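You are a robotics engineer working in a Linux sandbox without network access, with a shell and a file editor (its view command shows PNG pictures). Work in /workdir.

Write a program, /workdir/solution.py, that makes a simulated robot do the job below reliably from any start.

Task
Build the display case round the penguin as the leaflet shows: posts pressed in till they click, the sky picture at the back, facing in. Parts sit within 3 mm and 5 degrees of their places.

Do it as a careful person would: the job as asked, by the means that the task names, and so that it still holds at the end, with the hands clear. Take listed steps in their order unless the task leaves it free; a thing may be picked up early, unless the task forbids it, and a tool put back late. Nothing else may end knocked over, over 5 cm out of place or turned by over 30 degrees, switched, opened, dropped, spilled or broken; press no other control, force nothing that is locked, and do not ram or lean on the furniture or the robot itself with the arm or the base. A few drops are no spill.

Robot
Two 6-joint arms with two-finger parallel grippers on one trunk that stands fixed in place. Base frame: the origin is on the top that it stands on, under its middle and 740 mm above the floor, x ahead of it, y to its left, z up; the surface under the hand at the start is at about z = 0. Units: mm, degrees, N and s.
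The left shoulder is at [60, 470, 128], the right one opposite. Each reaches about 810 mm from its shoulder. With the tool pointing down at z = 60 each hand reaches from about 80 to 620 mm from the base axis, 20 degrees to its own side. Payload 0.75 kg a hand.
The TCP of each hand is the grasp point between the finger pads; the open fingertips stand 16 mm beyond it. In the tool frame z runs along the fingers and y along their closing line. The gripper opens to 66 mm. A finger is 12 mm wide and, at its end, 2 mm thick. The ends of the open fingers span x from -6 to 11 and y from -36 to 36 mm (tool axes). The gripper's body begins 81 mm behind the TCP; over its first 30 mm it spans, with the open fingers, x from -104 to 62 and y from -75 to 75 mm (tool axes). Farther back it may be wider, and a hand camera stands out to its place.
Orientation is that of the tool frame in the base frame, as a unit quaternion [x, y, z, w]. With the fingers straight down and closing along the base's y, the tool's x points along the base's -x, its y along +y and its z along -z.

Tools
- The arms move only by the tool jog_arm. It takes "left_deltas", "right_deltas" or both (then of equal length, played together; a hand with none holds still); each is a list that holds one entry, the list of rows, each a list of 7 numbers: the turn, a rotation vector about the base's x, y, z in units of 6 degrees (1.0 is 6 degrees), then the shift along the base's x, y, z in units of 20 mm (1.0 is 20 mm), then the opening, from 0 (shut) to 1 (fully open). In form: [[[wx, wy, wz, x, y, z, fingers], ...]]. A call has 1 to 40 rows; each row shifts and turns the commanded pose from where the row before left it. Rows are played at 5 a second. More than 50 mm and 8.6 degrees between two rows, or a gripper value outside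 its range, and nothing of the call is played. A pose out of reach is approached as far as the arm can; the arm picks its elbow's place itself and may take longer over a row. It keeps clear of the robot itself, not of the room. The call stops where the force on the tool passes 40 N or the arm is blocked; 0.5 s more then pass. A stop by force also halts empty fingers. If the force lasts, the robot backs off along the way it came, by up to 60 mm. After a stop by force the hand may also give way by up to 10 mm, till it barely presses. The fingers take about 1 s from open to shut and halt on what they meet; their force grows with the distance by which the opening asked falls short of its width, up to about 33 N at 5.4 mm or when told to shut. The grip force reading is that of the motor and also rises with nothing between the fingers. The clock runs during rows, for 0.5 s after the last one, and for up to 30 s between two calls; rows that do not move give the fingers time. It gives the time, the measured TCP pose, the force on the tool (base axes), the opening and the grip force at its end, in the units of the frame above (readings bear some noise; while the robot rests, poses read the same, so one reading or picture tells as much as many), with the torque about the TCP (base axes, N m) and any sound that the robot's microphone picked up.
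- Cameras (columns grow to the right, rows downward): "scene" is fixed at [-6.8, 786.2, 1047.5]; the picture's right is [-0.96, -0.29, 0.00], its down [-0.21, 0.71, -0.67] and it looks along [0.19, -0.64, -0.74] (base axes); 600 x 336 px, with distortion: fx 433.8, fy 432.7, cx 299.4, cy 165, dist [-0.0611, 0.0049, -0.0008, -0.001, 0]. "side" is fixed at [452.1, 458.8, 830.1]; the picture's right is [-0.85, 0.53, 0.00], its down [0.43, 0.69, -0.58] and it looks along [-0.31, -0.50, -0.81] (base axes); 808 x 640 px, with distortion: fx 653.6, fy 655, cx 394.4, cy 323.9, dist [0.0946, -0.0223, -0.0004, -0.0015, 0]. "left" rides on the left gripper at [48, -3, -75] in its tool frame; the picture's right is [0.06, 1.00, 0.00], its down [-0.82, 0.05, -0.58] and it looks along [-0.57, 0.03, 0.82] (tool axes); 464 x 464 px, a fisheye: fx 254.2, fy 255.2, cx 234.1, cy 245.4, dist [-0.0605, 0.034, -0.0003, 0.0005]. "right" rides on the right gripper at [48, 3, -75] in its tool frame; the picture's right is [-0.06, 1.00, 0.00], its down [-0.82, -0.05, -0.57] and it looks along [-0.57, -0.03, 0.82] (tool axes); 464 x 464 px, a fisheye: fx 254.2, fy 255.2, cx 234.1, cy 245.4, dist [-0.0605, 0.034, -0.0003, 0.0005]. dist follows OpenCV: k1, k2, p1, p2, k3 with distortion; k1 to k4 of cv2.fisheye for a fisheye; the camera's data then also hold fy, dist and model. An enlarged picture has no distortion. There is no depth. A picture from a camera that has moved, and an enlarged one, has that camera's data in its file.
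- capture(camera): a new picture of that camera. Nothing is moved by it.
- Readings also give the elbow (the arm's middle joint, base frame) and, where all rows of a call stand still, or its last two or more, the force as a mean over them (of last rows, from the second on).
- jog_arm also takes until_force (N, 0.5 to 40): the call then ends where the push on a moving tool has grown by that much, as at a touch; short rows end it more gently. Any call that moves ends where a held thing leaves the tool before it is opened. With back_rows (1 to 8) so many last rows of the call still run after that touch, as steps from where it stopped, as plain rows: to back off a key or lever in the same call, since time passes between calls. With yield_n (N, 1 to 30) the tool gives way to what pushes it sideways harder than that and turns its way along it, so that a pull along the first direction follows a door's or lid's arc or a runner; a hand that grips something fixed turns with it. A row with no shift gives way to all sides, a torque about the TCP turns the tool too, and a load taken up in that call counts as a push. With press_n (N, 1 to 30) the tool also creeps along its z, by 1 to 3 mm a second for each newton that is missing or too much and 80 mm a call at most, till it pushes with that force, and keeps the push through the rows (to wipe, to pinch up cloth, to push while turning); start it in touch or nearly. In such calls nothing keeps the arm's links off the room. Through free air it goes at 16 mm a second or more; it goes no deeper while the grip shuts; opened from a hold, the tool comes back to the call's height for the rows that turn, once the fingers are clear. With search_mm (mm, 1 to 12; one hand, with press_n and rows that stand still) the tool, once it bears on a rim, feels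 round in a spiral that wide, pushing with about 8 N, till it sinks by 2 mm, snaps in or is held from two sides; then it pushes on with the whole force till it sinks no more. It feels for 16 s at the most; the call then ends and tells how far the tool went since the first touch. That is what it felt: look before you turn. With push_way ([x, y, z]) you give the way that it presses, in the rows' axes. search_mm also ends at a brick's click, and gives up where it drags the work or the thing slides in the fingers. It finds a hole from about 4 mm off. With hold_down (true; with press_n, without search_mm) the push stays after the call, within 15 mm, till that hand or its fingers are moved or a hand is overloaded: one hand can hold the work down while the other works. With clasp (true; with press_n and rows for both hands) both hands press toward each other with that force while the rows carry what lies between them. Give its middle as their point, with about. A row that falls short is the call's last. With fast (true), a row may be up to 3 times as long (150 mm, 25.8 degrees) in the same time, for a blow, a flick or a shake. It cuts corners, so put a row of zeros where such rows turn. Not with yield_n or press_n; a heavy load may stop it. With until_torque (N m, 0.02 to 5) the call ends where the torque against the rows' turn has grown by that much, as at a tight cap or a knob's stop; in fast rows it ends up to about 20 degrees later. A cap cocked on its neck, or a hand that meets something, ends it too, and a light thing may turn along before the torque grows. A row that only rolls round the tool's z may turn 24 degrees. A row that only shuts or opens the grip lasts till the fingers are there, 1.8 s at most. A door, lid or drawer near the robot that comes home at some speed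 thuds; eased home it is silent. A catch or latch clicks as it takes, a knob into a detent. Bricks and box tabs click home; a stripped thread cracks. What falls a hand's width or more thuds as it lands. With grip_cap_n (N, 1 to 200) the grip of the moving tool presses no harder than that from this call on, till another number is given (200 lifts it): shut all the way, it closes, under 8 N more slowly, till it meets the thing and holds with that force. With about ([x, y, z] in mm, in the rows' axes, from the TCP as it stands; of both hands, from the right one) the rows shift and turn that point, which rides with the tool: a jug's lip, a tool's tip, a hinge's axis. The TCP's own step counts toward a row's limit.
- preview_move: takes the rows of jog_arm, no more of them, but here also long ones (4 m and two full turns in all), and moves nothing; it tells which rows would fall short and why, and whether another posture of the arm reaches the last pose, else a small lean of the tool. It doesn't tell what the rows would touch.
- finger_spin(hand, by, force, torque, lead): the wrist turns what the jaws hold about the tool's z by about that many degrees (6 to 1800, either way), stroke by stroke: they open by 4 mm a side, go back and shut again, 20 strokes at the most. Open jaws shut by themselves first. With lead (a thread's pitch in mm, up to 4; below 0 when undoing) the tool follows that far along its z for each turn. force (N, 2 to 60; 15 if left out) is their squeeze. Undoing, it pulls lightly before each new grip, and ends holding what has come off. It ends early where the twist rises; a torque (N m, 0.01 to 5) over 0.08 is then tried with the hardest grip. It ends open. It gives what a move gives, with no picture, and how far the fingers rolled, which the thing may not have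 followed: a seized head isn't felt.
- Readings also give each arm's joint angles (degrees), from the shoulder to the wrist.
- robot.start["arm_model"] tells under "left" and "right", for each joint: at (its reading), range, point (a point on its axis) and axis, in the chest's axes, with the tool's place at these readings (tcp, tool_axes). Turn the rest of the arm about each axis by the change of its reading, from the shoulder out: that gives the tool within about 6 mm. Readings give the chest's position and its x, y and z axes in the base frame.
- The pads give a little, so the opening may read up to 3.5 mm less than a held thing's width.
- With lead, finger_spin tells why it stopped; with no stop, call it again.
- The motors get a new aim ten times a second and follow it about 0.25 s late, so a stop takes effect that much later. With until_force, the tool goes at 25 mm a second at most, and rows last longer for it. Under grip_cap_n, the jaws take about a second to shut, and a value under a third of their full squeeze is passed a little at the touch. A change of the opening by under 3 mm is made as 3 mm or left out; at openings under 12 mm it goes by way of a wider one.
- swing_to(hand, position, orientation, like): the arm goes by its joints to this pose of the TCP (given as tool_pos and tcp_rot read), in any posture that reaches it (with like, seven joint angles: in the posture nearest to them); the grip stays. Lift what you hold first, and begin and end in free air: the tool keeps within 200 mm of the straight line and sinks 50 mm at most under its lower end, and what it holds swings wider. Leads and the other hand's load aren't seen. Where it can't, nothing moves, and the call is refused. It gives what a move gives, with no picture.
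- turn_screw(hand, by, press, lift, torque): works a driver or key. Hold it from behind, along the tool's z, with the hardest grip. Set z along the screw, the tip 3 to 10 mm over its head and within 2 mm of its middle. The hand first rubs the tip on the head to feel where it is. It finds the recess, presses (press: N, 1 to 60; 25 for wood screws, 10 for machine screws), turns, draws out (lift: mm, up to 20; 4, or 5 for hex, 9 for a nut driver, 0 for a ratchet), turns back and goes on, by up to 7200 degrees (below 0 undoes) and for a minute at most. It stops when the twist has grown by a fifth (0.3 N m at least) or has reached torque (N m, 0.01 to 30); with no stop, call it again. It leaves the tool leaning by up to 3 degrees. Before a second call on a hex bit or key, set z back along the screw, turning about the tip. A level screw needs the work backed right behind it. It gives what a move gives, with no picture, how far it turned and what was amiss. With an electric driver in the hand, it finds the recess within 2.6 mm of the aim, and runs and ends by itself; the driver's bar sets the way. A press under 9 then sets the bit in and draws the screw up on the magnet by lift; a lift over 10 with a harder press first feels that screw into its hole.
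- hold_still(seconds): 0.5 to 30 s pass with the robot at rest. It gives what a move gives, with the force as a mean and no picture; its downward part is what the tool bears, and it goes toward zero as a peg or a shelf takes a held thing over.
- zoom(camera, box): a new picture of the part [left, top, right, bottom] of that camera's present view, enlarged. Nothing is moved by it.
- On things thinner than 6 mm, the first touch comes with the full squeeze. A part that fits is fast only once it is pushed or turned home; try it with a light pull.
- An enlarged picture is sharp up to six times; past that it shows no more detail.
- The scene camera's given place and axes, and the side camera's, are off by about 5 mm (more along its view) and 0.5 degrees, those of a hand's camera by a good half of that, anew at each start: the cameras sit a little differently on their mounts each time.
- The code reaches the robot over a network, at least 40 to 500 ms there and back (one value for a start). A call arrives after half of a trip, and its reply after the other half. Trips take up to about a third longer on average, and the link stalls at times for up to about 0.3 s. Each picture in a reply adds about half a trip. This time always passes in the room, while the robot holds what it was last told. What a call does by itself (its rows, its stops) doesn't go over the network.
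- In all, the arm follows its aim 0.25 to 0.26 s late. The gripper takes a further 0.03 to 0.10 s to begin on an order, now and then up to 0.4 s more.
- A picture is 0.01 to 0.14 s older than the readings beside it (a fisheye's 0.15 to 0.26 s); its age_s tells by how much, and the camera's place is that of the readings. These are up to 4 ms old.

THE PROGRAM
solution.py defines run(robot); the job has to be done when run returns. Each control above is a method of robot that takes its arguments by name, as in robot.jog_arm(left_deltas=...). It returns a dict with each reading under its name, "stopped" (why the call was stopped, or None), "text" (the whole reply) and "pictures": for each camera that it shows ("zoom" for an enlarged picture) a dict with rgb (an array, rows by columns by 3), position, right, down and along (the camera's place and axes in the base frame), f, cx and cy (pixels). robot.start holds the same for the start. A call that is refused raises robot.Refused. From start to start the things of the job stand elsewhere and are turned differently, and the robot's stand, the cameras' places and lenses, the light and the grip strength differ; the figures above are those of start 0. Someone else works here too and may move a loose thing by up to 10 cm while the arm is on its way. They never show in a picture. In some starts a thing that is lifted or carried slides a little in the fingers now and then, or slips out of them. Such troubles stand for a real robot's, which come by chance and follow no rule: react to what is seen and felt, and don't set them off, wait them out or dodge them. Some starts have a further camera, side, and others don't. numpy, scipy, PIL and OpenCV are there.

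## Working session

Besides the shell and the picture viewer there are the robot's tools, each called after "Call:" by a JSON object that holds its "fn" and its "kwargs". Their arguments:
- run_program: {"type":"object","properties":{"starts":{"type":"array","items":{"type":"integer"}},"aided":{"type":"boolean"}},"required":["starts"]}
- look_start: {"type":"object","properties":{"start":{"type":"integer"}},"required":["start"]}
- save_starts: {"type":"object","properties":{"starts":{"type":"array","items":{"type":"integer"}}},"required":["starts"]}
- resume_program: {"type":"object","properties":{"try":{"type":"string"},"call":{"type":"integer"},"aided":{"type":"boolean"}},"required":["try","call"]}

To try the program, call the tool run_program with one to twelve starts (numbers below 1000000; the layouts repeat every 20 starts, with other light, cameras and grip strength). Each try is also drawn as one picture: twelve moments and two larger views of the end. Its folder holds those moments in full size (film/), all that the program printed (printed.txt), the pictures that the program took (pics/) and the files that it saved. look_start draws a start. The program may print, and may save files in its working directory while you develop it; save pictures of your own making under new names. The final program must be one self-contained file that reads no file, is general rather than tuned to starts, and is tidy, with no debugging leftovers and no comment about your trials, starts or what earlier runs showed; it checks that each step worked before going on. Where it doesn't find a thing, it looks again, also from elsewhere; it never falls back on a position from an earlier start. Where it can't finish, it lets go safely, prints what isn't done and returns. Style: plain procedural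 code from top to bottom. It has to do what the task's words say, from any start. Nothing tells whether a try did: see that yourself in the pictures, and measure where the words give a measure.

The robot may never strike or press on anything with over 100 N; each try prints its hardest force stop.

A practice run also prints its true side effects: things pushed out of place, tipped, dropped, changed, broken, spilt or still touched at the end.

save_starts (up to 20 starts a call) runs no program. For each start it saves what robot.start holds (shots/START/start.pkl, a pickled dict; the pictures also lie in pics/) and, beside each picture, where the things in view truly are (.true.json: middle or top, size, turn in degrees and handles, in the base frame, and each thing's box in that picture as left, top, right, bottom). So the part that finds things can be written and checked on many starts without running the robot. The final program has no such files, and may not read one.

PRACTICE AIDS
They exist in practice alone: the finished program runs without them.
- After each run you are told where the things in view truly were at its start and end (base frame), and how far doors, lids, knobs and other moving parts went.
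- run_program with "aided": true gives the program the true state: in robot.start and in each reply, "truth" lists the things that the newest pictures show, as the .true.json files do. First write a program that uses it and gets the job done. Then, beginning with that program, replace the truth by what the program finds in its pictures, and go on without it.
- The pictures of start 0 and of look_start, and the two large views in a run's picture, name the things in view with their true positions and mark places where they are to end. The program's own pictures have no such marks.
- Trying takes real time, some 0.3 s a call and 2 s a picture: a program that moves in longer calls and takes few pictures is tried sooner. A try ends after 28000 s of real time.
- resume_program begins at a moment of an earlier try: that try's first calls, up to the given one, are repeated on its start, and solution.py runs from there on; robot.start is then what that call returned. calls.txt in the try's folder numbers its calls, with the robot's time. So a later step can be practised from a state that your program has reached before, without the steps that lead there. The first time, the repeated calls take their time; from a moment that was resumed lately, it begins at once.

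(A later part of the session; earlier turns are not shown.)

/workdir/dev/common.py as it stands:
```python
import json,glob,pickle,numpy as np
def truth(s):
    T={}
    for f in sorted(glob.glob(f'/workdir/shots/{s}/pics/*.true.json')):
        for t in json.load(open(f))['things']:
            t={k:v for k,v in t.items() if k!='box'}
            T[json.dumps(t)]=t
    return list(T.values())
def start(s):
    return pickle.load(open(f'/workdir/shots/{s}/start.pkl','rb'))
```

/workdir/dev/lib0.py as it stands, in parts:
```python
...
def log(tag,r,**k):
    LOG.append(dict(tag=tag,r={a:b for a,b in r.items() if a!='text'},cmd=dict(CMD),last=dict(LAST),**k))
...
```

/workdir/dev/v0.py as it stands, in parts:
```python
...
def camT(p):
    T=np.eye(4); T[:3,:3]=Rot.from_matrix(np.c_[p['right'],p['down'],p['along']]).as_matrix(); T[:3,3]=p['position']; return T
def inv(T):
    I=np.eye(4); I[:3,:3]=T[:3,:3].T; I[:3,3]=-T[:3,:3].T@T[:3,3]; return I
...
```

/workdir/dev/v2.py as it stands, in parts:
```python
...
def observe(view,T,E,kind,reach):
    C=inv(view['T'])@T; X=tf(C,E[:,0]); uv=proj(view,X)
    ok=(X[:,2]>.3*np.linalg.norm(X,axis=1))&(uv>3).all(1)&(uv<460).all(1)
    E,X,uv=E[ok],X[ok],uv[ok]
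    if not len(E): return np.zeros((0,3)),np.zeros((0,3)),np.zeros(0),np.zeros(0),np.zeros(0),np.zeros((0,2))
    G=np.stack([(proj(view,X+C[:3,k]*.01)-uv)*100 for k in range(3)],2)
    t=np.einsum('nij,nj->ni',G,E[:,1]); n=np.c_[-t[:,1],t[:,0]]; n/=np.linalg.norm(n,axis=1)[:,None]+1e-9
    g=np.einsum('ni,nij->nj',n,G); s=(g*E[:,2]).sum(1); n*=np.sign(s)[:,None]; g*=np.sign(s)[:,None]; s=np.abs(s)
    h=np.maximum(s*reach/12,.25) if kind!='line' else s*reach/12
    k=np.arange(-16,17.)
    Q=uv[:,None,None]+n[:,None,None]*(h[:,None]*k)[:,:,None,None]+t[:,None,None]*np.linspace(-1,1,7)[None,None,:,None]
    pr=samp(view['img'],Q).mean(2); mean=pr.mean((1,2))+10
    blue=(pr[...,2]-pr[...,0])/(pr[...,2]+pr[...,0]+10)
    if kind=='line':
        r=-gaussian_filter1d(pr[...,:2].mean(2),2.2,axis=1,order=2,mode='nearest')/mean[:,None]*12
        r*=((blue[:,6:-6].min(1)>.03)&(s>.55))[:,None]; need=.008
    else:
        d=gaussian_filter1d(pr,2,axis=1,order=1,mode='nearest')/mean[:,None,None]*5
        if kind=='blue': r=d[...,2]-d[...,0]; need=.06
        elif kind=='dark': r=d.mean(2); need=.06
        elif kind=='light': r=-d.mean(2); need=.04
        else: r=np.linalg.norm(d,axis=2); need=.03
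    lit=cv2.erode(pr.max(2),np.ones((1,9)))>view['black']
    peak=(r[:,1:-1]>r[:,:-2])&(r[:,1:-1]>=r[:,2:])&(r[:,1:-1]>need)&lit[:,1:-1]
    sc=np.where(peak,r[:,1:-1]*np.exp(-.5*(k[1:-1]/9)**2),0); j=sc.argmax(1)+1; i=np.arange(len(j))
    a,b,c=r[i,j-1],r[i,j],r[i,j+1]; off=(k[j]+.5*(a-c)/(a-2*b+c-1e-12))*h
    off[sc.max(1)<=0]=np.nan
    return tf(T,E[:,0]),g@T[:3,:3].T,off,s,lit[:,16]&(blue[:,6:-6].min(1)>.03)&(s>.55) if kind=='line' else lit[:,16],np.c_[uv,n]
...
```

View /workdir/dev/t.png

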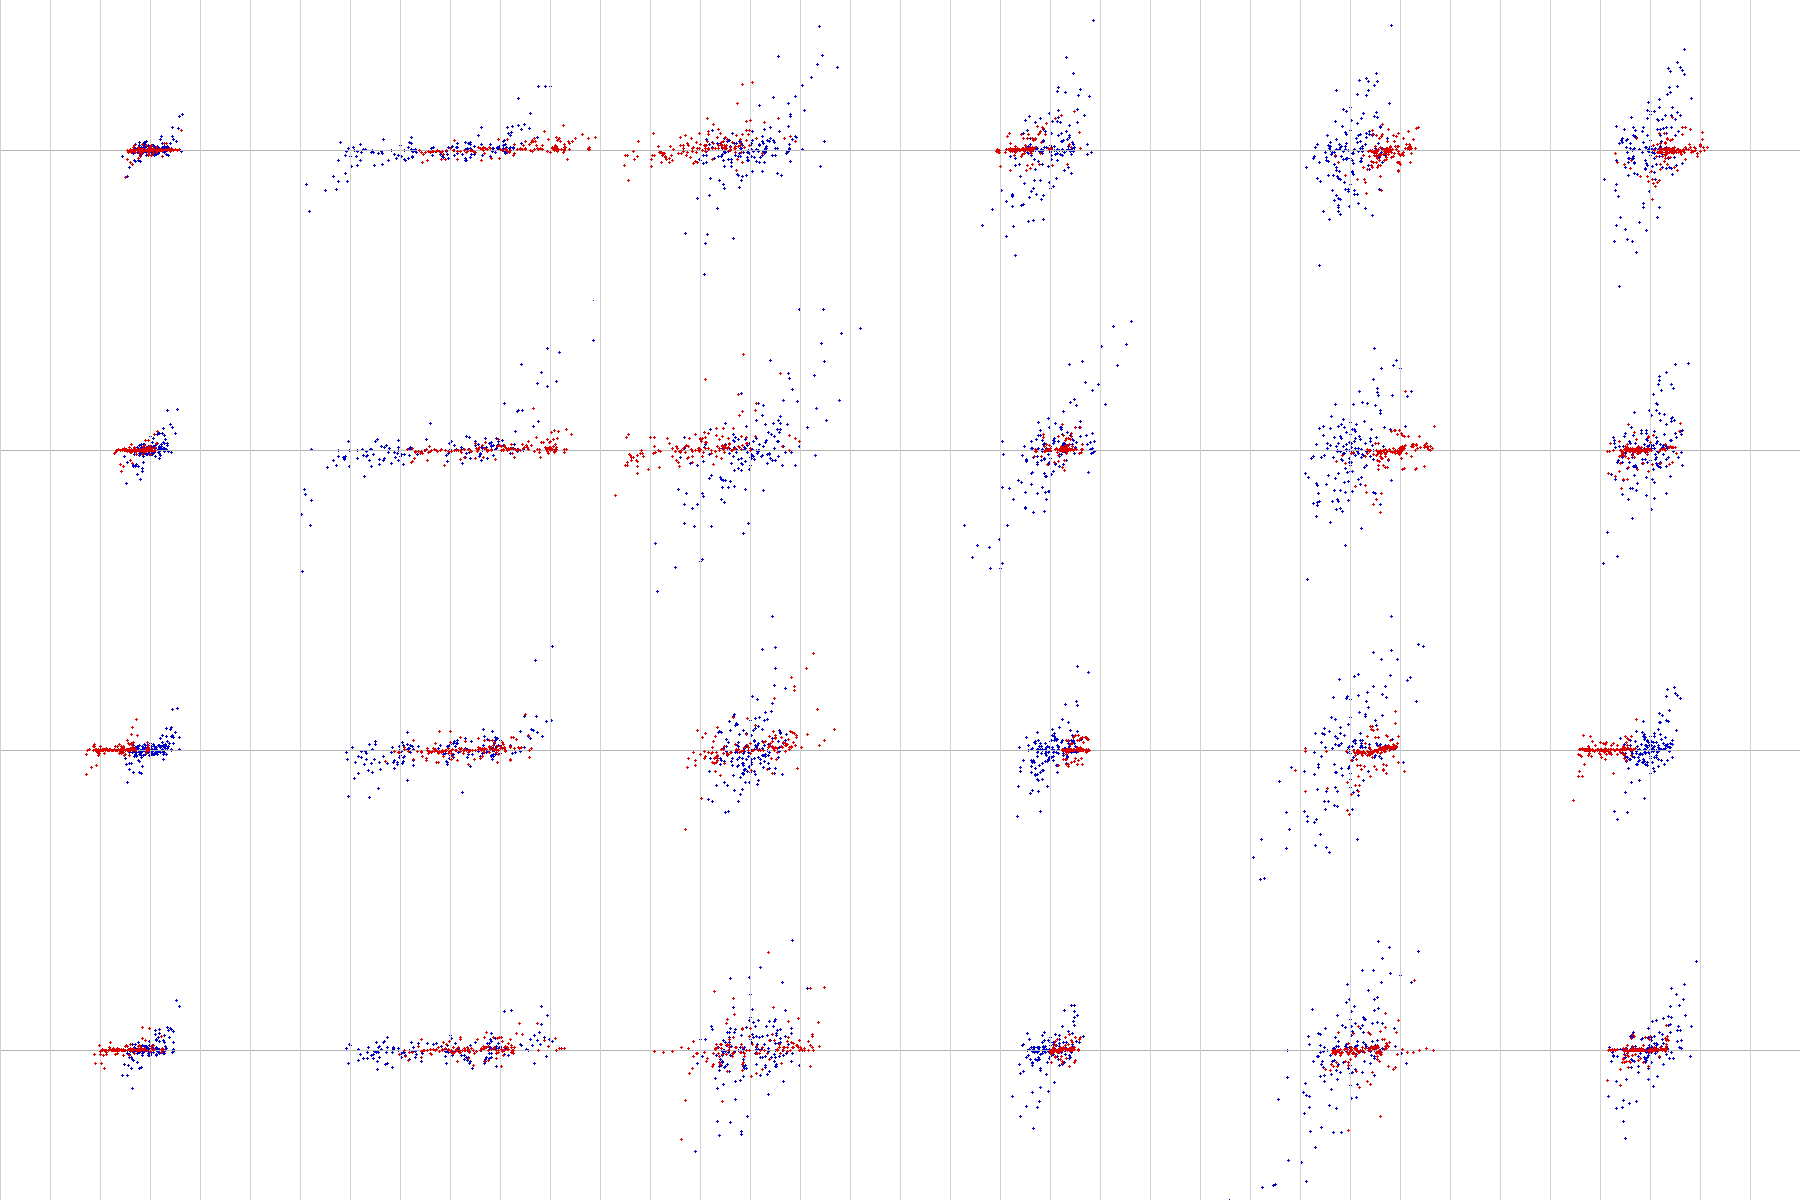

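```bash
mkdir -p /workdir/src; cd /workdir/src; cat > a_base.py <<'E'
from types import SimpleNamespace

import cv2
import numpy as np
from scipy.ndimage import gaussian_filter1d
from scipy.spatial.transform import Rotation

# The kit, in mm, in the work board's frame: origin on the table under the plinth's middle,
# x toward the case's back, z up. A box is (x0, y0, z0, x1, y1, z1).
BOARD = (-130, -340, 0, 170, 340, 9)
PLINTH = (-66, -66, 9, 66, 66, 31)
PENGUIN = (-28, -32, 31, 26, 32, 98)
POST_RACK = (60, 103, 9, 100, 312, 25)
RACKED_POSTS = [(80, y) for y in (290, 235, 180, 125)]
RACKED_PANES = [(x, -215) for x in (95, 35, -25, -85)]
RAILS = [(x - 12, y - 45, 9, x + 12, y + 45, 31) for x, y in RACKED_PANES]
CROSS_BARS = [(-85, y - 6, 9, 95, y + 6, 13) for y in (-249, -181)]
SOCKETS = [(52, -52), (-52, -52), (-52, 52), (52, 52)]


class Trouble(Exception):
    """A step did not work."""


# ---------------------------------------------------------------- frames

def frame(at=(0, 0, 0), turn=(0, 0, 0)):
    """A 4 x 4 pose from a place and a rotation vector in radians."""
    pose = np.eye(4)
    pose[:3, :3] = cv2.Rodrigues(np.array(turn, float))[0]
    pose[:3, 3] = at
    return pose


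def shift(x=0, y=0, z=0):
    return frame((x, y, z))


def spin(x=0, y=0, z=0):
    return frame(turn=np.radians([x, y, z]))


def inverse(pose):
    back = np.eye(4)
    back[:3, :3] = pose[:3, :3].T
    back[:3, 3] = -pose[:3, :3].T @ pose[:3, 3]
    return back


def apply(pose, points):
    return np.asarray(points, float) @ pose[:3, :3].T + pose[:3, 3]


def gap(goal, pose):
    """The turn (radians) and the shift that take pose to goal."""
    turn = Rotation.from_matrix(goal[:3, :3] @ pose[:3, :3].T).as_rotvec()
    return np.r_[turn, goal[:3, 3] - pose[:3, 3]]


def aim(at, heading, tilt):
    """A tool pose whose fingers lean by tilt from straight down toward the heading."""
    return shift(*at) @ spin(z=heading) @ spin(y=180 - tilt)


def yaw_of(pose):
    return np.degrees(np.arctan2(pose[1, 0], pose[0, 0]))


def lean_of(pose):
    return np.degrees(np.arccos(min(1, pose[2, 2])))


# ---------------------------------------------------------------- pictures

def project(view, points):
    """Pixels of points given in the camera's axes."""
    if view.dist is None:
        scale = 1 / np.maximum(points[..., 2], 1e-3)
    else:
        radius = np.hypot(points[..., 0], points[..., 1]) + 1e-9
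        angle = np.arctan2(radius, points[..., 2])
        scale = angle * np.polyval([*view.dist[::-1], 1], angle ** 2) / radius
    return points[..., :2] * scale[..., None] * view.focal + view.centre


def pixels_of(view, points):
    return project(view, apply(inverse(view.pose), points))


def make_view(picture):
    pose = shift(*picture["position"])
    axes = np.c_[picture["right"], picture["down"], picture["along"]]
    pose[:3, :3] = Rotation.from_matrix(axes).as_matrix()
    return SimpleNamespace(
        image=np.asarray(picture["rgb"], np.float32), pose=pose, given=pose,
        focal=np.array([picture["f"], picture.get("fy", picture["f"])]),
        centre=np.array([picture["cx"], picture["cy"]]) - HALF,
        dist=picture["dist"] if picture.get("model") == "fisheye" else None, black=40)


HALF = 0.5


def sample(image, pixels):
    rows = pixels.reshape(len(pixels), -1, 2).astype(np.float32)
    parts = [cv2.remap(image, rows[i:i + 30000], None, cv2.INTER_LINEAR)
             for i in range(0, len(rows), 30000)]
    return np.concatenate(parts).reshape(pixels.shape[:-1] + image.shape[2:])


def blueness(rgb):
    return (rgb[..., 2] - rgb[..., 0]) / (rgb[..., 2] + rgb[..., 0] + 10)


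# ---------------------------------------------------------------- fitting edge models
# A model is a list of (kind, edges). Each edge piece is three vectors: its middle, half of its
# length, and the way across it from the thing to its surroundings.

def edge(start, end, outward, step):
    start, end = np.array(start, float), np.array(end, float)
    count = max(1, round(np.linalg.norm(end - start) / step))
    middles = start + (np.arange(count)[:, None] + 0.5) / count * (end - start)
    return np.stack(np.broadcast_arrays(middles, (end - start) * 0.4 / count, np.array(outward, float)), 1)


def rim(x0, y0, x1, y1, z, step):
    return np.concatenate([edge((x0, y0, z), (x1, y0, z), (0, -1, 0), step),
                           edge((x0, y1, z), (x1, y1, z), (0, 1, 0), step),
                           edge((x0, y0, z), (x0, y1, z), (-1, 0, 0), step),
                           edge((x1, y0, z), (x1, y1, z), (1, 0, 0), step)])


def outline(box, eye, step, radius=0.0):
    """The edges that bound a box with rounded edges as seen from eye."""
    corners = np.array(box, float).reshape(2, 3)
    pieces = [np.zeros((0, 3, 3))]
    for along in range(3):
        i, j = (along + 1) % 3, (along + 2) % 3
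        for side_i, side_j in ((-1, -1), (-1, 1), (1, -1), (1, 1)):
            start = corners[0].copy()
            start[i], start[j] = corners[int(side_i > 0), i], corners[int(side_j > 0), j]
            sight = eye - start
            if (sight[i] * side_i > 0) == (sight[j] * side_j > 0):
                continue
            outward = np.zeros(3)
            outward[i], outward[j] = side_i * abs(sight[j]), side_j * abs(sight[i])
            outward /= np.linalg.norm(outward)
            start[[i, j]] -= radius * np.array([side_i, side_j])
            start += radius * outward
            end = start.copy()
            end[along] = corners[1, along]
            pieces.append(edge(start, end, outward, step))
    return np.concatenate(pieces)


def hidden(points, eye, boxes, margin=0.0):
    """Which points have one of the boxes between them and the eye."""
    boxes = np.array(boxes, float)
    sight = eye - points
    sight = np.where(np.abs(sight) < 1e-6, 1e-6, sight)
    low = (boxes[:, None, :3] - margin - points) / sight
    high = (boxes[:, None, 3:] + margin - points) / sight
    enter, leave = np.minimum(low, high).max(2), np.maximum(low, high).min(2)
    return ((leave > np.maximum(enter, 0)) & (enter < 1)).any(0)


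def match(view, pose, kind, edges, reach):
    """Looks across each edge piece for its like in the picture, up to reach mm away.

    Gives the pieces' places, how their pixels move with them, the offsets found in pixels
    (nan for none), the pixels per mm and which pieces could have been seen.
    """
    to_camera = inverse(view.pose) @ pose
    points = apply(to_camera, edges[:, 0])
    pixels = project(view, points)
    inside = ((points[:, 2] > 0.3 * np.linalg.norm(points, axis=1)) & (pixels > 3).all(1)
              & (pixels < np.array(view.image.shape[1::-1]) - 4).all(1))
    if not inside.any():
        return None
    edges, points, pixels = edges[inside], points[inside], pixels[inside]
    slope = np.stack([project(view, points + 0.01 * axis) - pixels for axis in to_camera[:3, :3].T], 2) * 100
    along = np.einsum("nij,nj->ni", slope, edges[:, 1])
    across = along[:, ::-1] * [-1, 1] / (np.linalg.norm(along, axis=1)[:, None] + 1e-9)
    scale = np.einsum("ni,nij,nj->n", across, slope, edges[:, 2])
    across, scale = across * np.sign(scale)[:, None], np.abs(scale)
    pitch = scale * reach / 12 if kind == "grid" else np.maximum(scale * reach / 12, 0.25)
    steps = np.arange(-16.0, 17)
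    probes = (pixels[:, None, None] + (pitch[:, None] * steps)[:, :, None, None] * across[:, None, None]
              + np.linspace(-1, 1, 7)[:, None] * along[:, None, None])
    profile = sample(view.image, probes).mean(2)
    level = profile.mean((1, 2))[:, None] + 10
    lit = cv2.erode(profile.max(2), np.ones((1, 9))) > view.black
    seen = lit[:, 16]
    if kind == "grid":
        seen = seen & (blueness(profile)[:, 6:-6].min(1) > 0.03) & (scale > 0.55)
        bend = gaussian_filter1d(profile[..., :2].mean(2), 2.2, axis=1, order=2, mode="nearest")
        strength, need = -12 * bend / level * seen[:, None], 0.008
    else:
        rise = 5 * gaussian_filter1d(profile, 2, axis=1, order=1, mode="nearest") / level[..., None]
        strength, need = {"on blue": (rise[..., 2] - rise[..., 0], 0.06),
                          "dark": (rise.mean(2), 0.06),
                          "light": (-rise.mean(2), 0.04),
                          "any": (np.linalg.norm(rise, axis=2), 0.03)}[kind]
    before, here, after = strength[:, :-2], strength[:, 1:-1], strength[:, 2:]
    peak = (here > before) & (here >= after) & (here > need) & lit[:, 1:-1]
    best = np.where(peak, here * np.exp(-0.5 * (steps[1:-1] / 9) ** 2), 0).argmax(1)
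    before, here, after = (part[np.arange(len(best)), best] for part in (before, here, after))
    offset = (steps[best + 1] + 0.5 * (before - after) / (before - 2 * here + after - 1e-12)) * pitch
    offset[~peak.any(1)] = np.nan
    response = np.einsum("ni,nij->nj", across, slope) @ pose[:3, :3].T
    return apply(pose, edges[:, 0]), response, offset, scale, seen, np.c_[pixels, across]


def fit(pose, views, model, pivot, spread, reaches, prior=None):
    """Moves a model from pose till its edges lie on those in the views.

    spread tells how far it may be from the prior: three turns about the pivot in degrees and
    three shifts in mm. The result tells for edges and grid lines how many were found in place
    and what share that is, and how sure the pose is.
    """
    prior = pose if prior is None else prior
    units = np.repeat([np.degrees(1), 1], 3)
    firmness = np.diag((units / spread) ** 2)
    for reach in reaches:
        found = [(kind, match(view, pose, kind, edges, min(reach, 4.5) if kind == "grid" else reach), view)
                 for view in views for kind, edges in model(apply(inverse(pose), view.pose[:3, 3]), reach)]
        found = [entry for entry in found if entry[1] is not None]
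        if not found:
            return SimpleNamespace(pose=pose, edges=0, edge_share=0, lines=0, line_share=0, doubt=np.array(spread), found=[])
        points, response, offset, scale, seen = (np.concatenate([entry[1][k] for entry in found]) for k in range(5))
        grid = np.concatenate([np.full(len(entry[1][0]), entry[0] == "grid") for entry in found])
        hit = ~np.isnan(offset)
        jacobian = np.c_[np.cross(points - pivot, response), response][hit]
        noise = np.hypot(np.where(grid, 0.2, 0.45), np.where(grid, 0.12, 0.15) * scale)[hit]
        moved = gap(pose @ inverse(prior) @ shift(*pivot), shift(*pivot))
        step = np.zeros(6)
        for slack in (0.5, 0.3, 0.18, 0.1, 0.06, 0.06):
            width = np.hypot(noise, slack * reach * scale[hit])
            weight = (1 + ((offset[hit] - jacobian @ step) / width / 2) ** 2) ** -2 / width ** 2
            normal = jacobian.T @ (jacobian * weight[:, None]) + firmness
            step = np.linalg.solve(normal, jacobian.T @ (weight * offset[hit]) - firmness @ moved)
        pose = frame(pivot + step[3:], step[:3]) @ shift(*-np.asarray(pivot)) @ pose
    good = hit.copy()
    good[hit] = np.abs(offset[hit] - jacobian @ step) < 2.5 * noise
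    return SimpleNamespace(
        pose=pose, doubt=np.sqrt(np.diag(np.linalg.inv(normal))) * units, found=found,
        edges=(good & ~grid).sum(), edge_share=(good & ~grid).sum() / max(1, (seen & ~grid).sum()),
        lines=(good & grid).sum(), line_share=(good & grid).sum() / max(1, (seen & grid).sum()))


# ---------------------------------------------------------------- the board and the fingers

GRID = np.concatenate([edge((x, -330, 9), (x, 330, 9), (1, 0, 0), 10) for x in range(-120, 161, 10)]
                      + [edge((-120, y, 9), (160, y, 9), (0, 1, 0), 10) for y in range(-330, 331, 10)])
GRID[:, 1] *= 0.75
WOOD = [PLINTH, POST_RACK, *RAILS]


def board_model(eye, reach):
    solid = WOOD + CROSS_BARS + [PENGUIN]
    edges = np.concatenate([rim(*BOARD[:2], *BOARD[3:], 8) * [[1], [1], [-1]]]
                           + [outline(box, eye, 8, 0.6) for box in WOOD])
    model = [("on blue", edges[~hidden(edges[:, 0] + 1.5 * edges[:, 2], eye, solid)])]
    if reach < 5:
        model.append(("grid", GRID[~hidden(GRID[:, 0], eye, solid, 2)]))
    return model


def board_guesses(view, span, count):
    """The likeliest shifts of the board, judged by where the picture is blue and where not."""
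    blue = np.clip((blueness(view.image) - 0.04) / 0.08, -1, 1) * (view.image.max(2) > 50)
    eye = view.pose[:3, 3]
    edges = board_model(eye, 10)[0][1]
    edges = edges[::2]
    points = np.concatenate([edges[:, 0] + way * edges[:, 2] for way in (-9, -4, 4, 9)])
    weights = np.repeat([-1, -1, 1, 1], len(edges)) / np.linalg.norm(points - eye, axis=1)
    steps = np.arange(-span, span + 1, 5.0)
    shifts = np.stack(np.meshgrid(steps, steps, [-10, 0, 10]), -1).reshape(-1, 3)
    blue = cv2.GaussianBlur(blue.astype(np.float32), (0, 0), 1)
    scores = np.concatenate([sample(blue, pixels_of(view, points + part[:, None])) @ weights
                             for part in np.array_split(shifts, len(shifts) // 500 + 1)])
    guesses = []
    for _ in range(count):
        best = shifts[scores.argmax()]
        guesses.append(shift(*best))
        scores[np.linalg.norm((shifts - best)[:, :2], axis=1) < 14] = -np.inf
    return guesses


def board_found(result):
    return result.lines >= 120 and result.line_share > 0.6 and result.edges >= 15 and result.edge_share > 0.55


def find_board(view, span):
    """Where the board is in the frame that the view's pose is given in; None if it isn't seen."""
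    eye = view.pose[:3, 3]
    spread = (4, 4, 4, 10, 10, 10)
    if span == 0:
        result = fit(np.eye(4), [view], board_model, eye, spread, (12, 6, 4, 2))
        if board_found(result) and result.edge_share > 0.7:
            return result
    results = [fit(guess, [view], board_model, eye, spread, (30, 20, 14, 8, 5, 4, 3, 2))
               for guess in board_guesses(view, max(span, 40), 3)]
    result = max(results, key=lambda each: each.edges * each.edge_share * each.line_share)
    return result if board_found(result) else None


def finger_model(width):
    """The outline of the finger ends in the tool's frame."""
    pieces = []
    for side in (1, -1):
        mirror = np.array([1, side, 1])
        for start, end, outward in FINGER:
            pieces.append(edge((np.array(start) + [0, width / 2, 0]) * mirror,
                               (np.array(end) + [0, width / 2, 0]) * mirror, outward * mirror, 3))
    edges = np.concatenate(pieces)
    return lambda eye, reach: [("dark", edges)]


FINGER = [((6.2, -1.6, 13.4), (8.3, 15.3, -10), (0.7, 0, 0.7)),
          ((-6.9, 0.25, 13.5), (-24.1, 5.1, -35), (0, -1, 0)),
          ((4.5, 0, 16), (-4.5, 0, 16), (0, -1, 0))]
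E
cat > ../dev/u.py <<'E'
import sys,pickle,time,os
sys.path[:0]=['/workdir/src','/workdir/dev']
import a_base
from a_base import *
from common import *
np.set_printoptions(precision=2,suppress=True,linewidth=170)
DEG=np.array([57.296]*3+[1]*3)
def toolT(r,h):
    T=shift(*r[h+'_tool_pos']); T[:3,:3]=Rotation.from_quat(r[h+'_tcp_rot']).as_matrix(); return T
def paint(v,found=(),scale=2,gain=1):
    im=cv2.resize(np.clip(v.image[:,:,::-1]*gain,0,255).astype(np.uint8),None,fx=scale,fy=scale,interpolation=cv2.INTER_CUBIC).copy()
    for kind,o,w in found:
        if w is not v: continue
        for q,off in zip(o[5],o[2]):
            a=(q[:2]+.5)*scale-.5
            if np.isnan(off): cv2.circle(im,tuple(int(x) for x in a*8),8,(0,0,255),-1,cv2.LINE_AA,3)
            else:
                cv2.line(im,tuple(int(x) for x in a*8),tuple(int(x) for x in (a+q[2:]*off*scale)*8),(0,255,255),1,cv2.LINE_AA,3); cv2.circle(im,tuple(int(x) for x in a*8),8,(0,255,0),-1,cv2.LINE_AA,3)
    return im
def sheet(ims,n=4,name='/workdir/dev/t.png'):
    ims=list(ims)
    while len(ims)%n: ims.append(ims[0]*0)
    cv2.imwrite(name,np.vstack([np.hstack(ims[i:i+n]) for i in range(0,len(ims),n)]))
def brief(r): return 'none' if r is None else f"e {r.edges} {r.edge_share:.2f} l {r.lines} {r.line_share:.2f}"
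E
cd ../dev; cat > t21.py <<'E'
from u import *
offs=[]
for s in range(20):
    S=start(s); P=np.array([t['centre'] for t in truth(s) if 'plinth' in t['name']][0]); P[2]=0
    for h in ('left','right'):
        v=make_view(S['pictures'][h]); t=time.time(); v.pose=shift(-300)@v.given
        r=find_board(v,100); t=time.time()-t
        d=gap(shift(*P)@inverse(r.pose)@v.pose,v.given)*DEG if r else None
        v.pose=inverse(toolT(S,h))@v.given; v.black=-1
        f=fit(np.eye(4),[v],finger_model(66),np.zeros(3),(.3,.3,.3,4,4,4),(8,8,6,4,3,2,1.5)); offs.append(gap(f.pose,np.eye(4))*DEG)
        print(s,h,brief(r),d,f'{t:.1f}s |',brief(f)[:10],offs[-1])
print(np.mean(offs,0),np.std(offs,0))
E
python3 t21.py
```

```text
0 left e 243 0.87 l 1309 0.85 [-0.35 -1.58  4.52 -4.54 -8.13 -1.5 ] 1.1s | e 59 0.98  [ 0.04 -0.    0.21  1.66  2.32 -1.77]
0 right e 278 0.76 l 1466 0.84 [ 0.05  1.65  4.81  4.81 -5.62  1.18] 1.0s | e 60 1.00  [-0.12  0.06 -0.01  6.43 -2.66 -2.08]
1 left e 266 0.77 l 890 0.85 [-0.62 -2.24  2.43 -6.45 -6.54  5.24] 1.0s | e 60 1.00  [ 0.13 -0.21  0.07  0.88  0.14  6.58]
1 right none None 1.1s | e 60 1.00  [ 0.04 -0.15 -0.14 -1.24 -2.9  -3.21]
2 left e 350 0.85 l 1131 0.87 [-2.5   3.7   2.45 -0.99  6.84  6.8 ] 1.1s | e 60 1.00  [ 0.24 -0.09 -0.14  2.11 -3.11  1.75]
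2 right e 305 0.82 l 1247 0.70 [ 2.23  2.21 -2.06  0.16 -1.72  1.92] 1.1s | e 60 1.00  [-0.03 -0.18 -0.06  4.7   0.48 -3.86]
3 left e 357 0.84 l 1088 0.83 [-2.51  1.73 -0.24 -0.56  5.09  5.61] 1.2s | e 60 1.00  [ 0.06 -0.1   0.02  4.32  0.12  1.36]
3 right e 305 0.82 l 1164 0.63 [ 0.87  1.54 -1.16  0.8  -2.28  2.93] 1.1s | e 59 0.98  [-0.23  0.    0.22  4.42 -0.28 -0.65]
4 left e 162 0.90 l 677 0.76 [ 1.23 -0.87  0.15 -3.89  0.08  3.45] 0.9s | e 59 0.98  [-0.06 -0.16  0.27  0.71 -2.    2.32]
4 right e 307 0.90 l 1231 0.74 [-2.68 -3.18 -0.02 -3.87  9.73  1.33] 1.0s | e 57 0.95  [ 0.2  -0.06 -0.07  2.83 -4.49  5.84]
5 left e 349 0.75 l 869 0.77 [-1.5   2.68 -1.51 -1.05  2.85  3.57] 1.3s | e 59 0.98  [ 0.03 -0.12  0.25  3.    2.62 -0.09]
5 right e 289 0.82 l 1284 0.83 [-2.92 -1.27  1.22  5.09  1.68 -7.48] 1.1s | e 57 0.95  [-0.23 -0.13  0.02 10.06  0.54 -4.03]
6 left e 307 0.81 l 1162 0.90 [-1.73  1.55  1.31  1.46  0.33 -1.69] 1.1s | e 60 1.00  [ 0.11 -0.07 -0.05  5.89  1.06 -3.37]
6 right e 301 0.94 l 1661 0.88 [ 0.5   1.32 -0.71 -2.1  -2.53  2.46] 1.1s | e 60 1.00  [-0.19 -0.05 -0.19  1.28  0.87  0.55]
7 left e 309 0.78 l 1001 0.83 [-3.8   2.73 -0.03 -4.07  5.54  7.33] 1.1s | e 60 1.00  [ 0.14 -0.07  0.02  1.94 -1.    0.93]
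7 right e 277 0.73 l 1229 0.78 [-0.71  0.79  1.54 -3.28  1.08  4.4 ] 1.1s | e 59 0.98  [-0.19 -0.11 -0.09  0.33 -3.41  4.01]
8 left e 157 0.88 l 849 0.90 [4.28 0.13 1.   5.7  0.27 3.03] 0.8s | e 59 0.98  [-0.09 -0.04  0.22  6.45 -2.34  3.2 ]
8 right e 355 0.84 l 1390 0.80 [ 3.22  2.65  1.76 -7.62 -0.76  4.83] 1.2s | e 59 0.98  [-0.27 -0.01 -0.04  1.36 -1.99  1.59]
9 left e 274 0.83 l 1474 0.87 [ 1.64 -2.72 -0.71 -1.32 -5.46 -3.04] 1.2s | e 59 0.98  [ 0.13 -0.1   0.18  4.77  1.37  0.12]
9 right e 394 0.80 l 1240 0.79 [ 1.13  2.04  0.53 -5.17 -2.88  9.17] 1.2s | e 60 1.00  [-0.07 -0.07 -0.14 -1.16 -1.69  4.06]
10 left e 223 0.81 l 942 0.87 [ 0.06  2.42 -3.18  3.53  7.08  6.  ] 1.1s | e 56 0.93  [ 0.16 -0.11 -0.07  4.69  0.4   2.67]
10 right e 295 0.77 l 1265 0.83 [-1.32 -2.12  1.01 -0.99  1.29 -2.99] 1.1s | e 60 1.00  [-0.17 -0.06 -0.08  5.23  2.71  0.83]
11 left e 356 0.79 l 707 0.71 [ -2.08  -0.89  -0.34 -11.35  -2.5    8.14] 1.3s | e 60 1.00  [-0.01 -0.05  0.24 -1.16  0.43  7.44]
11 right e 309 0.78 l 1285 0.80 [-0.91  0.88 -2.33  2.46 -2.58  1.29] 1.1s | e 60 1.00  [ 0.1  -0.   -0.16  3.66  1.65  0.53]
12 left e 197 0.83 l 1107 0.86 [ 3.51 -2.81 -0.42  2.57 -3.62 -1.3 ] 1.0s | e 58 0.97  [ 0.27 -0.05 -0.06  5.01  1.11  0.65]
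12 right e 365 0.80 l 1415 0.81 [ -2.05  -4.98  -4.58  -6.03  13.42 -12.1 ] 1.2s | e 60 1.00  [-0.13 -0.09 -0.13  2.23 -1.11 -6.03]
13 left e 196 0.90 l 763 0.79 [-0.05 -1.73  0.49 -2.41 -3.26  0.91] 1.0s | e 59 0.98  [-0.01 -0.11  0.06  4.31  0.5   1.9 ]
13 right e 248 0.77 l 1116 0.74 [-1.41 -1.56  3.35  2.95 -1.01 -7.3 ] 1.1s | e 59 0.98  [-0.3  -0.21  0.29  8.42  2.02 -6.85]
14 left e 309 0.75 l 929 0.82 [-0.62  2.3   0.29  0.84  4.1   5.14] 1.1s | e 58 0.97  [ 0.28 -0.09  0.    4.28 -1.6   2.82]
14 right e 316 0.78 l 1324 0.83 [ 2.41  1.93  1.66 -2.42 -3.96  3.66] 1.2s | e 60 1.00  [ 0.1  -0.21  0.02  0.54  0.29  0.72]
15 left e 181 0.89 l 782 0.79 [-0.33 -0.51 -1.12 -1.68 -0.8  -0.32] 1.1s | e 59 0.98  [ 0.14 -0.07  0.3   4.1   0.42 -0.51]
15 right e 267 0.83 l 1164 0.71 [-0.23 -0.82  6.98  3.36 -8.02 -8.59] 1.2s | e 59 0.98  [ 0.02 -0.12 -0.08  9.53  5.58 -8.24]
16 left e 206 0.85 l 1218 0.89 [ 0.21  2.99 -4.38  1.73 12.27  7.46] 1.0s | e 60 1.00  [ 0.2  -0.07  0.04  1.02 -2.76  4.13]
16 right e 299 0.81 l 1632 0.88 [ 0.47  2.13 -3.03 -4.31 -5.69  8.31] 1.1s | e 60 1.00  [ 0.02 -0.08 -0.06 -2.14  4.42  4.75]
17 left e 253 0.80 l 1038 0.85 [ 0.19 -1.18  0.01  0.11 -3.55 -1.3 ] 1.1s | e 59 0.98  [-0.11  0.09  0.18  6.07  3.35 -0.83]
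17 right e 332 0.79 l 1174 0.86 [ 1.57 -1.53 -4.83 -4.78  5.47  2.95] 1.2s | e 58 0.97  [-0.04 -0.01 -0.05  4.64  1.97  3.55]
18 left e 188 0.92 l 1155 0.94 [ 2.05 -1.22  4.18  0.9  -5.14 -5.46] 1.0s | e 60 1.00  [ 0.14 -0.07  0.01  4.36 -0.08 -3.36]
18 right e 338 0.81 l 1231 0.78 [-4.21  0.01  2.1   3.45 -8.39 -3.78] 1.1s | e 59 0.98  [ 0.2  -0.17  0.01  1.14  2.63 -2.97]
19 left e 257 0.74 l 1027 0.84 [-1.97  2.71 -0.25 -0.26  3.04  9.17] 1.1s | e 60 1.00  [0.18 0.01 0.19 2.   2.04 4.65]
19 right e 304 0.72 l 1207 0.73 [ 1.39  0.28  3.97  2.3  -2.92 -0.04] 1.3s | e 57 0.95  [ 0.11 -0.05 -0.11  8.2  -0.   -1.06]
[ 0.02 -0.08  0.03  3.42  0.19  0.45] [0.15 0.07 0.14 2.89 2.2  3.57]
```

```bash
cd /workdir/dev; python3 - <<'E'
s=open('../src/a_base.py').read()
s=s[:s.index('FINGER = [')]+'''FINGER = [((9.6, -1.6, 13.9), (11.7, 15.3, -9.5), (0.7, 0, 0.7)),
          ((-3.5, 0.25, 14), (-20.7, 5.1, -34.5), (0, -1, 0)),
          ((6, 0, 16.4), (-1, 0, 16.4), (0, -1, 0))]
'''
open('../src/a_base.py','w').write(s)
E
cat > t22.py <<'E'
from u import *
L=pickle.load(open('/workdir/runs/007_start15/log.pkl','rb'))
for half in (0,.5):
  a_base.HALF=half; print('half',half)
  for i in (24,27,30,34,37,41,43,45):
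    h=L[i]['hand']; v=make_view(L[i]['r']['pictures'][h]); v.pose=shift(-275)@v.given
    r=find_board(v,0); r=fit(r.pose,[v],board_model,v.pose[:3,3],(4,4,4,10,10,10),(2,2)); j=i+1; print(i,brief(r))
    while j<len(L) and 'zoom' in L[j]['r']['pictures']:
        z=make_view(L[j]['r']['pictures']['zoom']); z.pose=shift(-275)@z.given; j+=1
        out=[]
        for kind,E in board_model(apply(inverse(r.pose),z.pose[:3,3]),2):
            o=match(z,r.pose,kind,E,2)
            if o is None or kind!='grid': continue
            ok=~np.isnan(o[2])
            if ok.sum()<30: continue
            n=o[5][ok,2:]; y=o[2][ok]; w=np.ones(len(y))
            for _ in range(5): x=np.linalg.lstsq(n*w[:,None],y*w,rcond=None)[0]; w=1/(1+((y-n@x)/1)**2)
            print('   f',z.focal[0].round(),'shift in fisheye px',x/z.focal*254,ok.sum(),'rms mm',np.median(np.abs(y-n@x)/o[3][ok]).round(2))
E
python3 t22.py
```

```text
half 0
24 e 220 0.87 l 426 0.84
   f 629.0 shift in fisheye px [0.52 0.21] 53 rms mm 0.05
   f 202.0 shift in fisheye px [0.48 0.07] 402 rms mm 0.17
27 e 208 0.76 l 720 0.86
   f 968.0 shift in fisheye px [0.67 0.44] 56 rms mm 0.02
   f 421.0 shift in fisheye px [0.49 0.63] 642 rms mm 0.11
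30 e 246 0.76 l 1014 0.89
   f 798.0 shift in fisheye px [0.64 0.38] 98 rms mm 0.07
   f 758.0 shift in fisheye px [0.53 0.52] 120 rms mm 0.04
   f 382.0 shift in fisheye px [0.42 0.47] 588 rms mm 0.11
34 e 179 0.74 l 794 0.77
   f 764.0 shift in fisheye px [0.43 0.49] 252 rms mm 0.04
   f 1384.0 shift in fisheye px [0.44 0.56] 41 rms mm 0.02
37 e 121 0.78 l 320 0.83
   f 776.0 shift in fisheye px [0.52 0.82] 102 rms mm 0.06
   f 423.0 shift in fisheye px [0.47 0.62] 146 rms mm 0.11
41 e 397 0.85 l 788 0.64
   f 306.0 shift in fisheye px [0.45 0.33] 1084 rms mm 0.14Traceback (most recent call last):
  File "/workdir/dev/t22.py", line 7, in <module>
    r=find_board(v,0); r=fit(r.pose,[v],board_model,v.pose[:3,3],(4,4,4,10,10,10),(2,2)); j=i+1; print(i,brief(r))
                             ^^^^^^
AttributeError: 'NoneType' object has no attribute 'pose'
```

```bash
cd /workdir/dev; sed -i 's/for half in (0,.5)/for half in (.5,)/; s/(24,27,30,34,37,41,43,45)/(24,27,30,34,37,41)/' t22.py; python3 t22.py; cat > t23.py <<'E'
from u import *
a_base.board_found=lambda r:True
ims=[]
for run,I in (('007_start15',(43,45)),('006_start4',(22,24))):
  L=pickle.load(open(f'/workdir/runs/{run}/log.pkl','rb'))
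  for i in I:
    h=L[i]['hand']; v=make_view(L[i]['r']['pictures'][h]); v.pose=shift(-275)@v.given
    r=find_board(v,0); print(brief(r),gap(r.pose@v.pose,v.pose)*DEG); ims.append(paint(v,r.found)[:600])
sheet(ims,2)
E
python3 t23.py
```

```text
half 0.5
24 e 221 0.87 l 426 0.84
   f 629.0 shift in fisheye px [-0.01 -0.73] 53 rms mm 0.07
   f 202.0 shift in fisheye px [ 0.4  -0.19] 403 rms mm 0.15
27 e 208 0.76 l 717 0.86
   f 968.0 shift in fisheye px [ 0.19 -0.2 ] 56 rms mm 0.03
   f 421.0 shift in fisheye px [0.19 0.38] 642 rms mm 0.17
30 e 246 0.76 l 1008 0.88
   f 798.0 shift in fisheye px [ 0.23 -0.15] 95 rms mm 0.08
   f 758.0 shift in fisheye px [-0.1  -0.19] 122 rms mm 0.07
   f 382.0 shift in fisheye px [0.13 0.21] 590 rms mm 0.18
34 e 179 0.74 l 793 0.78
   f 764.0 shift in fisheye px [0.02 0.03] 254 rms mm 0.08
   f 1384.0 shift in fisheye px [0.1  0.11] 41 rms mm 0.03
37 e 122 0.79 l 321 0.83
   f 776.0 shift in fisheye px [0.12 0.42] 102 rms mm 0.06
   f 423.0 shift in fisheye px [0.19 0.36] 146 rms mm 0.11
41 e 396 0.85 l 790 0.64
   f 306.0 shift in fisheye px [ 0.26 -0.02] 1091 rms mm 0.2
e 184 0.45 l 357 0.55 [ 0.19  4.57 -6.31 -9.07 22.1   5.4 ]
e 52 0.14 l 65 0.15 [ 0.14  7.12 -4.27 51.1  -4.45 19.37]
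e 314 0.82 l 523 0.64 [ 3.46  0.63 -2.53  2.86  2.93 -1.21]
e 279 0.70 l 437 0.55 [ 3.19  1.25 -2.58  1.08  4.47 -1.24]
```

View /workdir/dev/t.png

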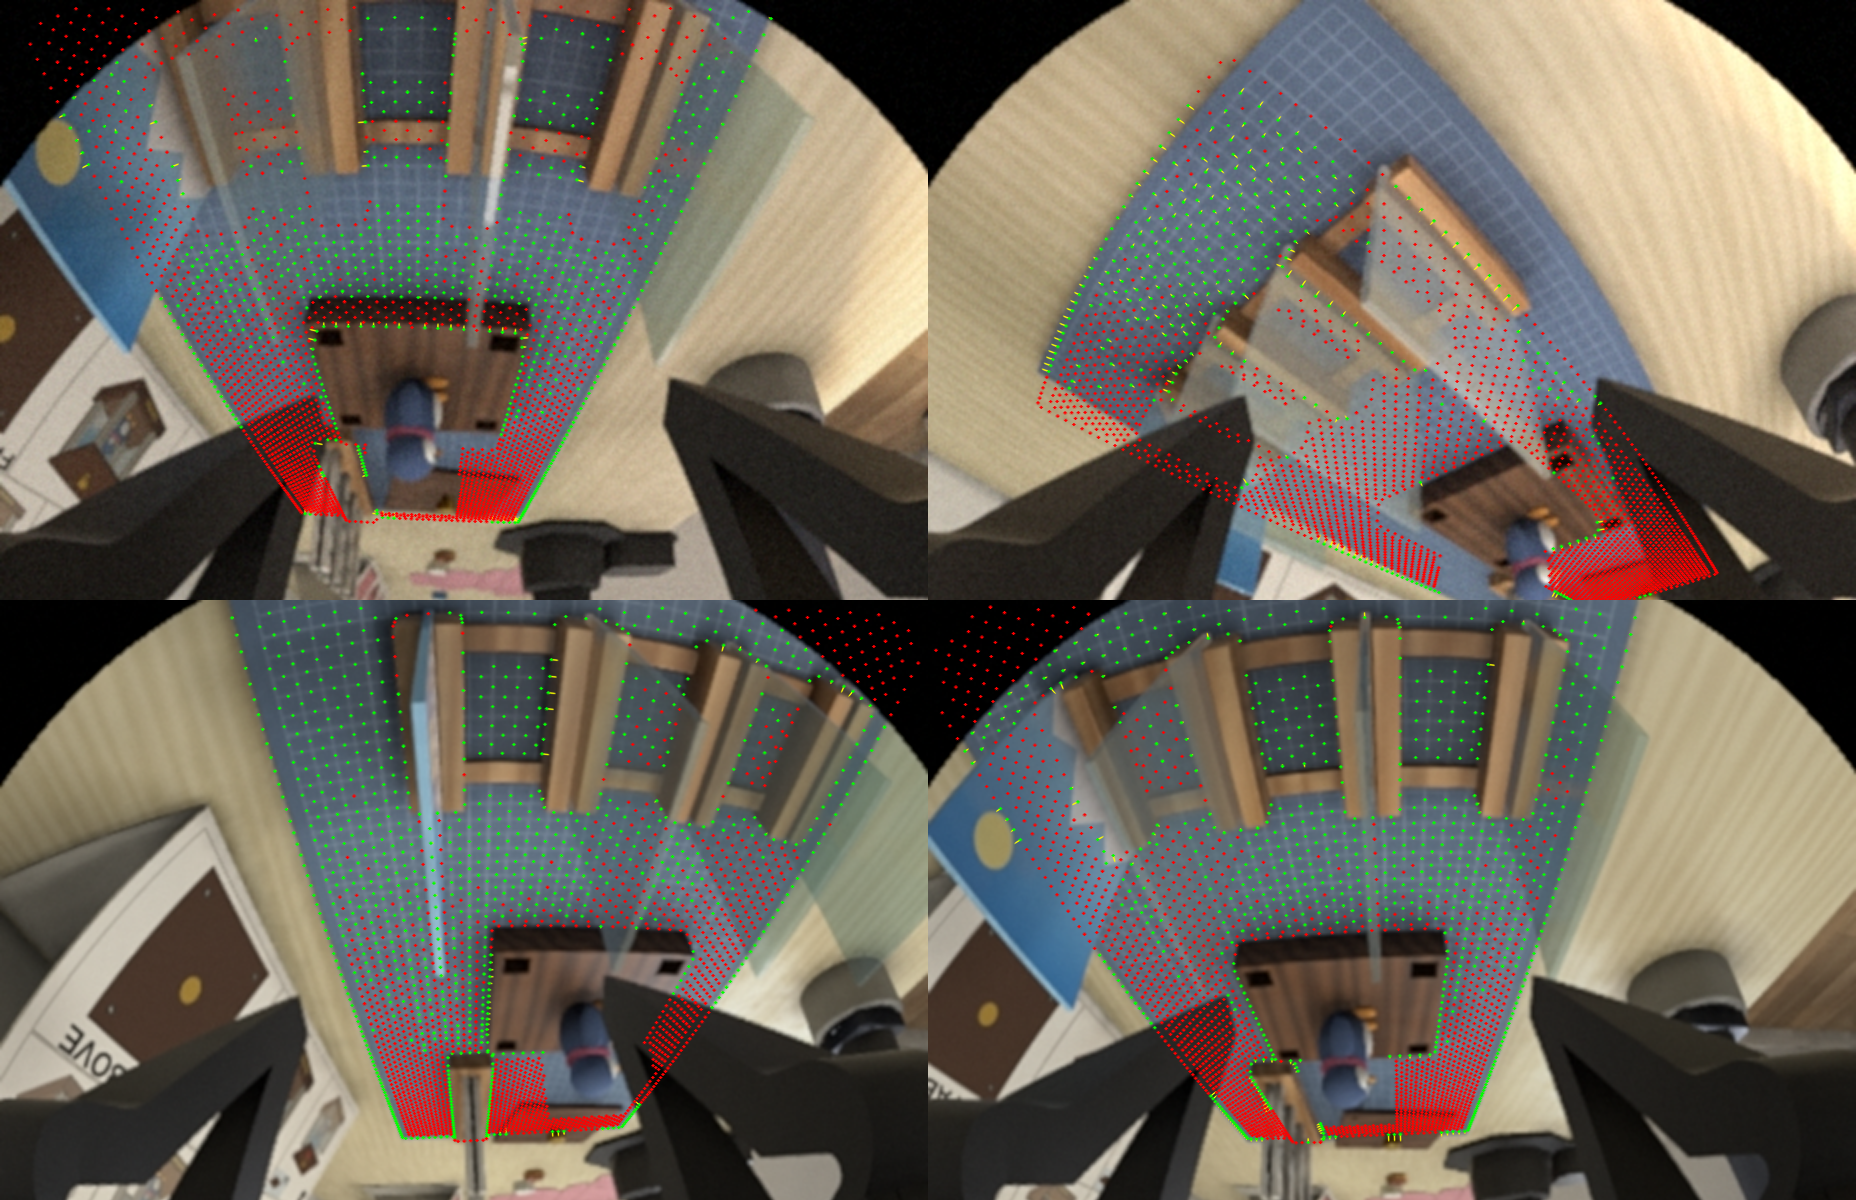

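```bash
cd /workdir/dev; cat > t24.py <<'E'
from u import *
a_base.HALF=0
V=[]
for run,I in (('007_start15',(0,24,27,30,34,37,41)),('006_start4',(1,4,7,10,12,14,16,19))):
  L=pickle.load(open(f'/workdir/runs/{run}/log.pkl','rb'))
  for i in I:
    h=L[i]['hand']; v=make_view(L[i]['r']['pictures'][h]); v.pose=shift(-275)@v.given
    r=find_board(v,0)
    if r is None: print('miss',run,i); continue
    r=fit(r.pose,[v],board_model,v.pose[:3,3],(4,4,4,10,10,10),(2,2)); vs=[v]; j=i+1
    while j<len(L) and 'zoom' in L[j]['r']['pictures']:
        z=make_view(L[j]['r']['pictures']['zoom']); z.pose=shift(-275)@z.given; j+=1; vs.append(z)
    V.append((run,r.pose,vs))
for run in ('007_start15','006_start4'):
  W=[x for x in V if x[0]==run]; n=len(W); rows=[];ys=[]
  for k,(_,T,vs) in enumerate(W):
    for v in vs:
        E=board_model(apply(inverse(T),v.pose[:3,3]),2)[1][1]; o=match(v,T,'grid',E,2)
        if o is None: continue
        ok=~np.isnan(o[2]); X,g,y,s,_,pn=[a[ok] for a in o]; J=np.zeros((len(y),6*n+8)); J[:,6*k:6*k+6]=np.c_[np.cross(X-v.pose[:3,3],g),g]
        N=pn[:,2:]; rad=((pn[:,:2]-v.centre)*N).sum(1)
        if v.dist is not None: J[:,-8:-6]=N; J[:,-6]=rad/100
        else: J[:,-5:-3]=N*v.focal[0]/254; J[:,-3]=N.sum(1); J[:,-2]=rad/100
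        w=1/np.hypot(.2,.12*s); rows.append(J*w[:,None]); ys.append(y*w)
  J=np.vstack(rows); y=np.concatenate(ys); w=np.ones(len(y))
  for _ in range(6): H=J.T@(J*w[:,None])+1e-9*np.eye(J.shape[1]); x=np.linalg.solve(H,J.T@(w*y)); w=1/(1+((y-J@x)/2)**2)**2
  print(run,'fish c',x[-8:-6],'f%',x[-6].round(3),'zoom c (fish px)',x[-5:-3],'const',x[-3].round(2),'f%',x[-2].round(3),np.sqrt(np.diag(np.linalg.inv(H)))[-8:-1])
E
python3 t24.py
```

```text
007_start15 fish c [-0.44 -0.04] f% 0.095 zoom c (fish px) [0.08 0.53] const -0.26 f% 0.159 [0.03 0.05 0.02 0.04 0.06 0.02 0.02]
006_start4 fish c [ 0.04 -0.28] f% 0.113 zoom c (fish px) [0.77 0.48] const -0.52 f% 0.297 [0.07 0.1  0.03 0.08 0.1  0.08 0.03]
```

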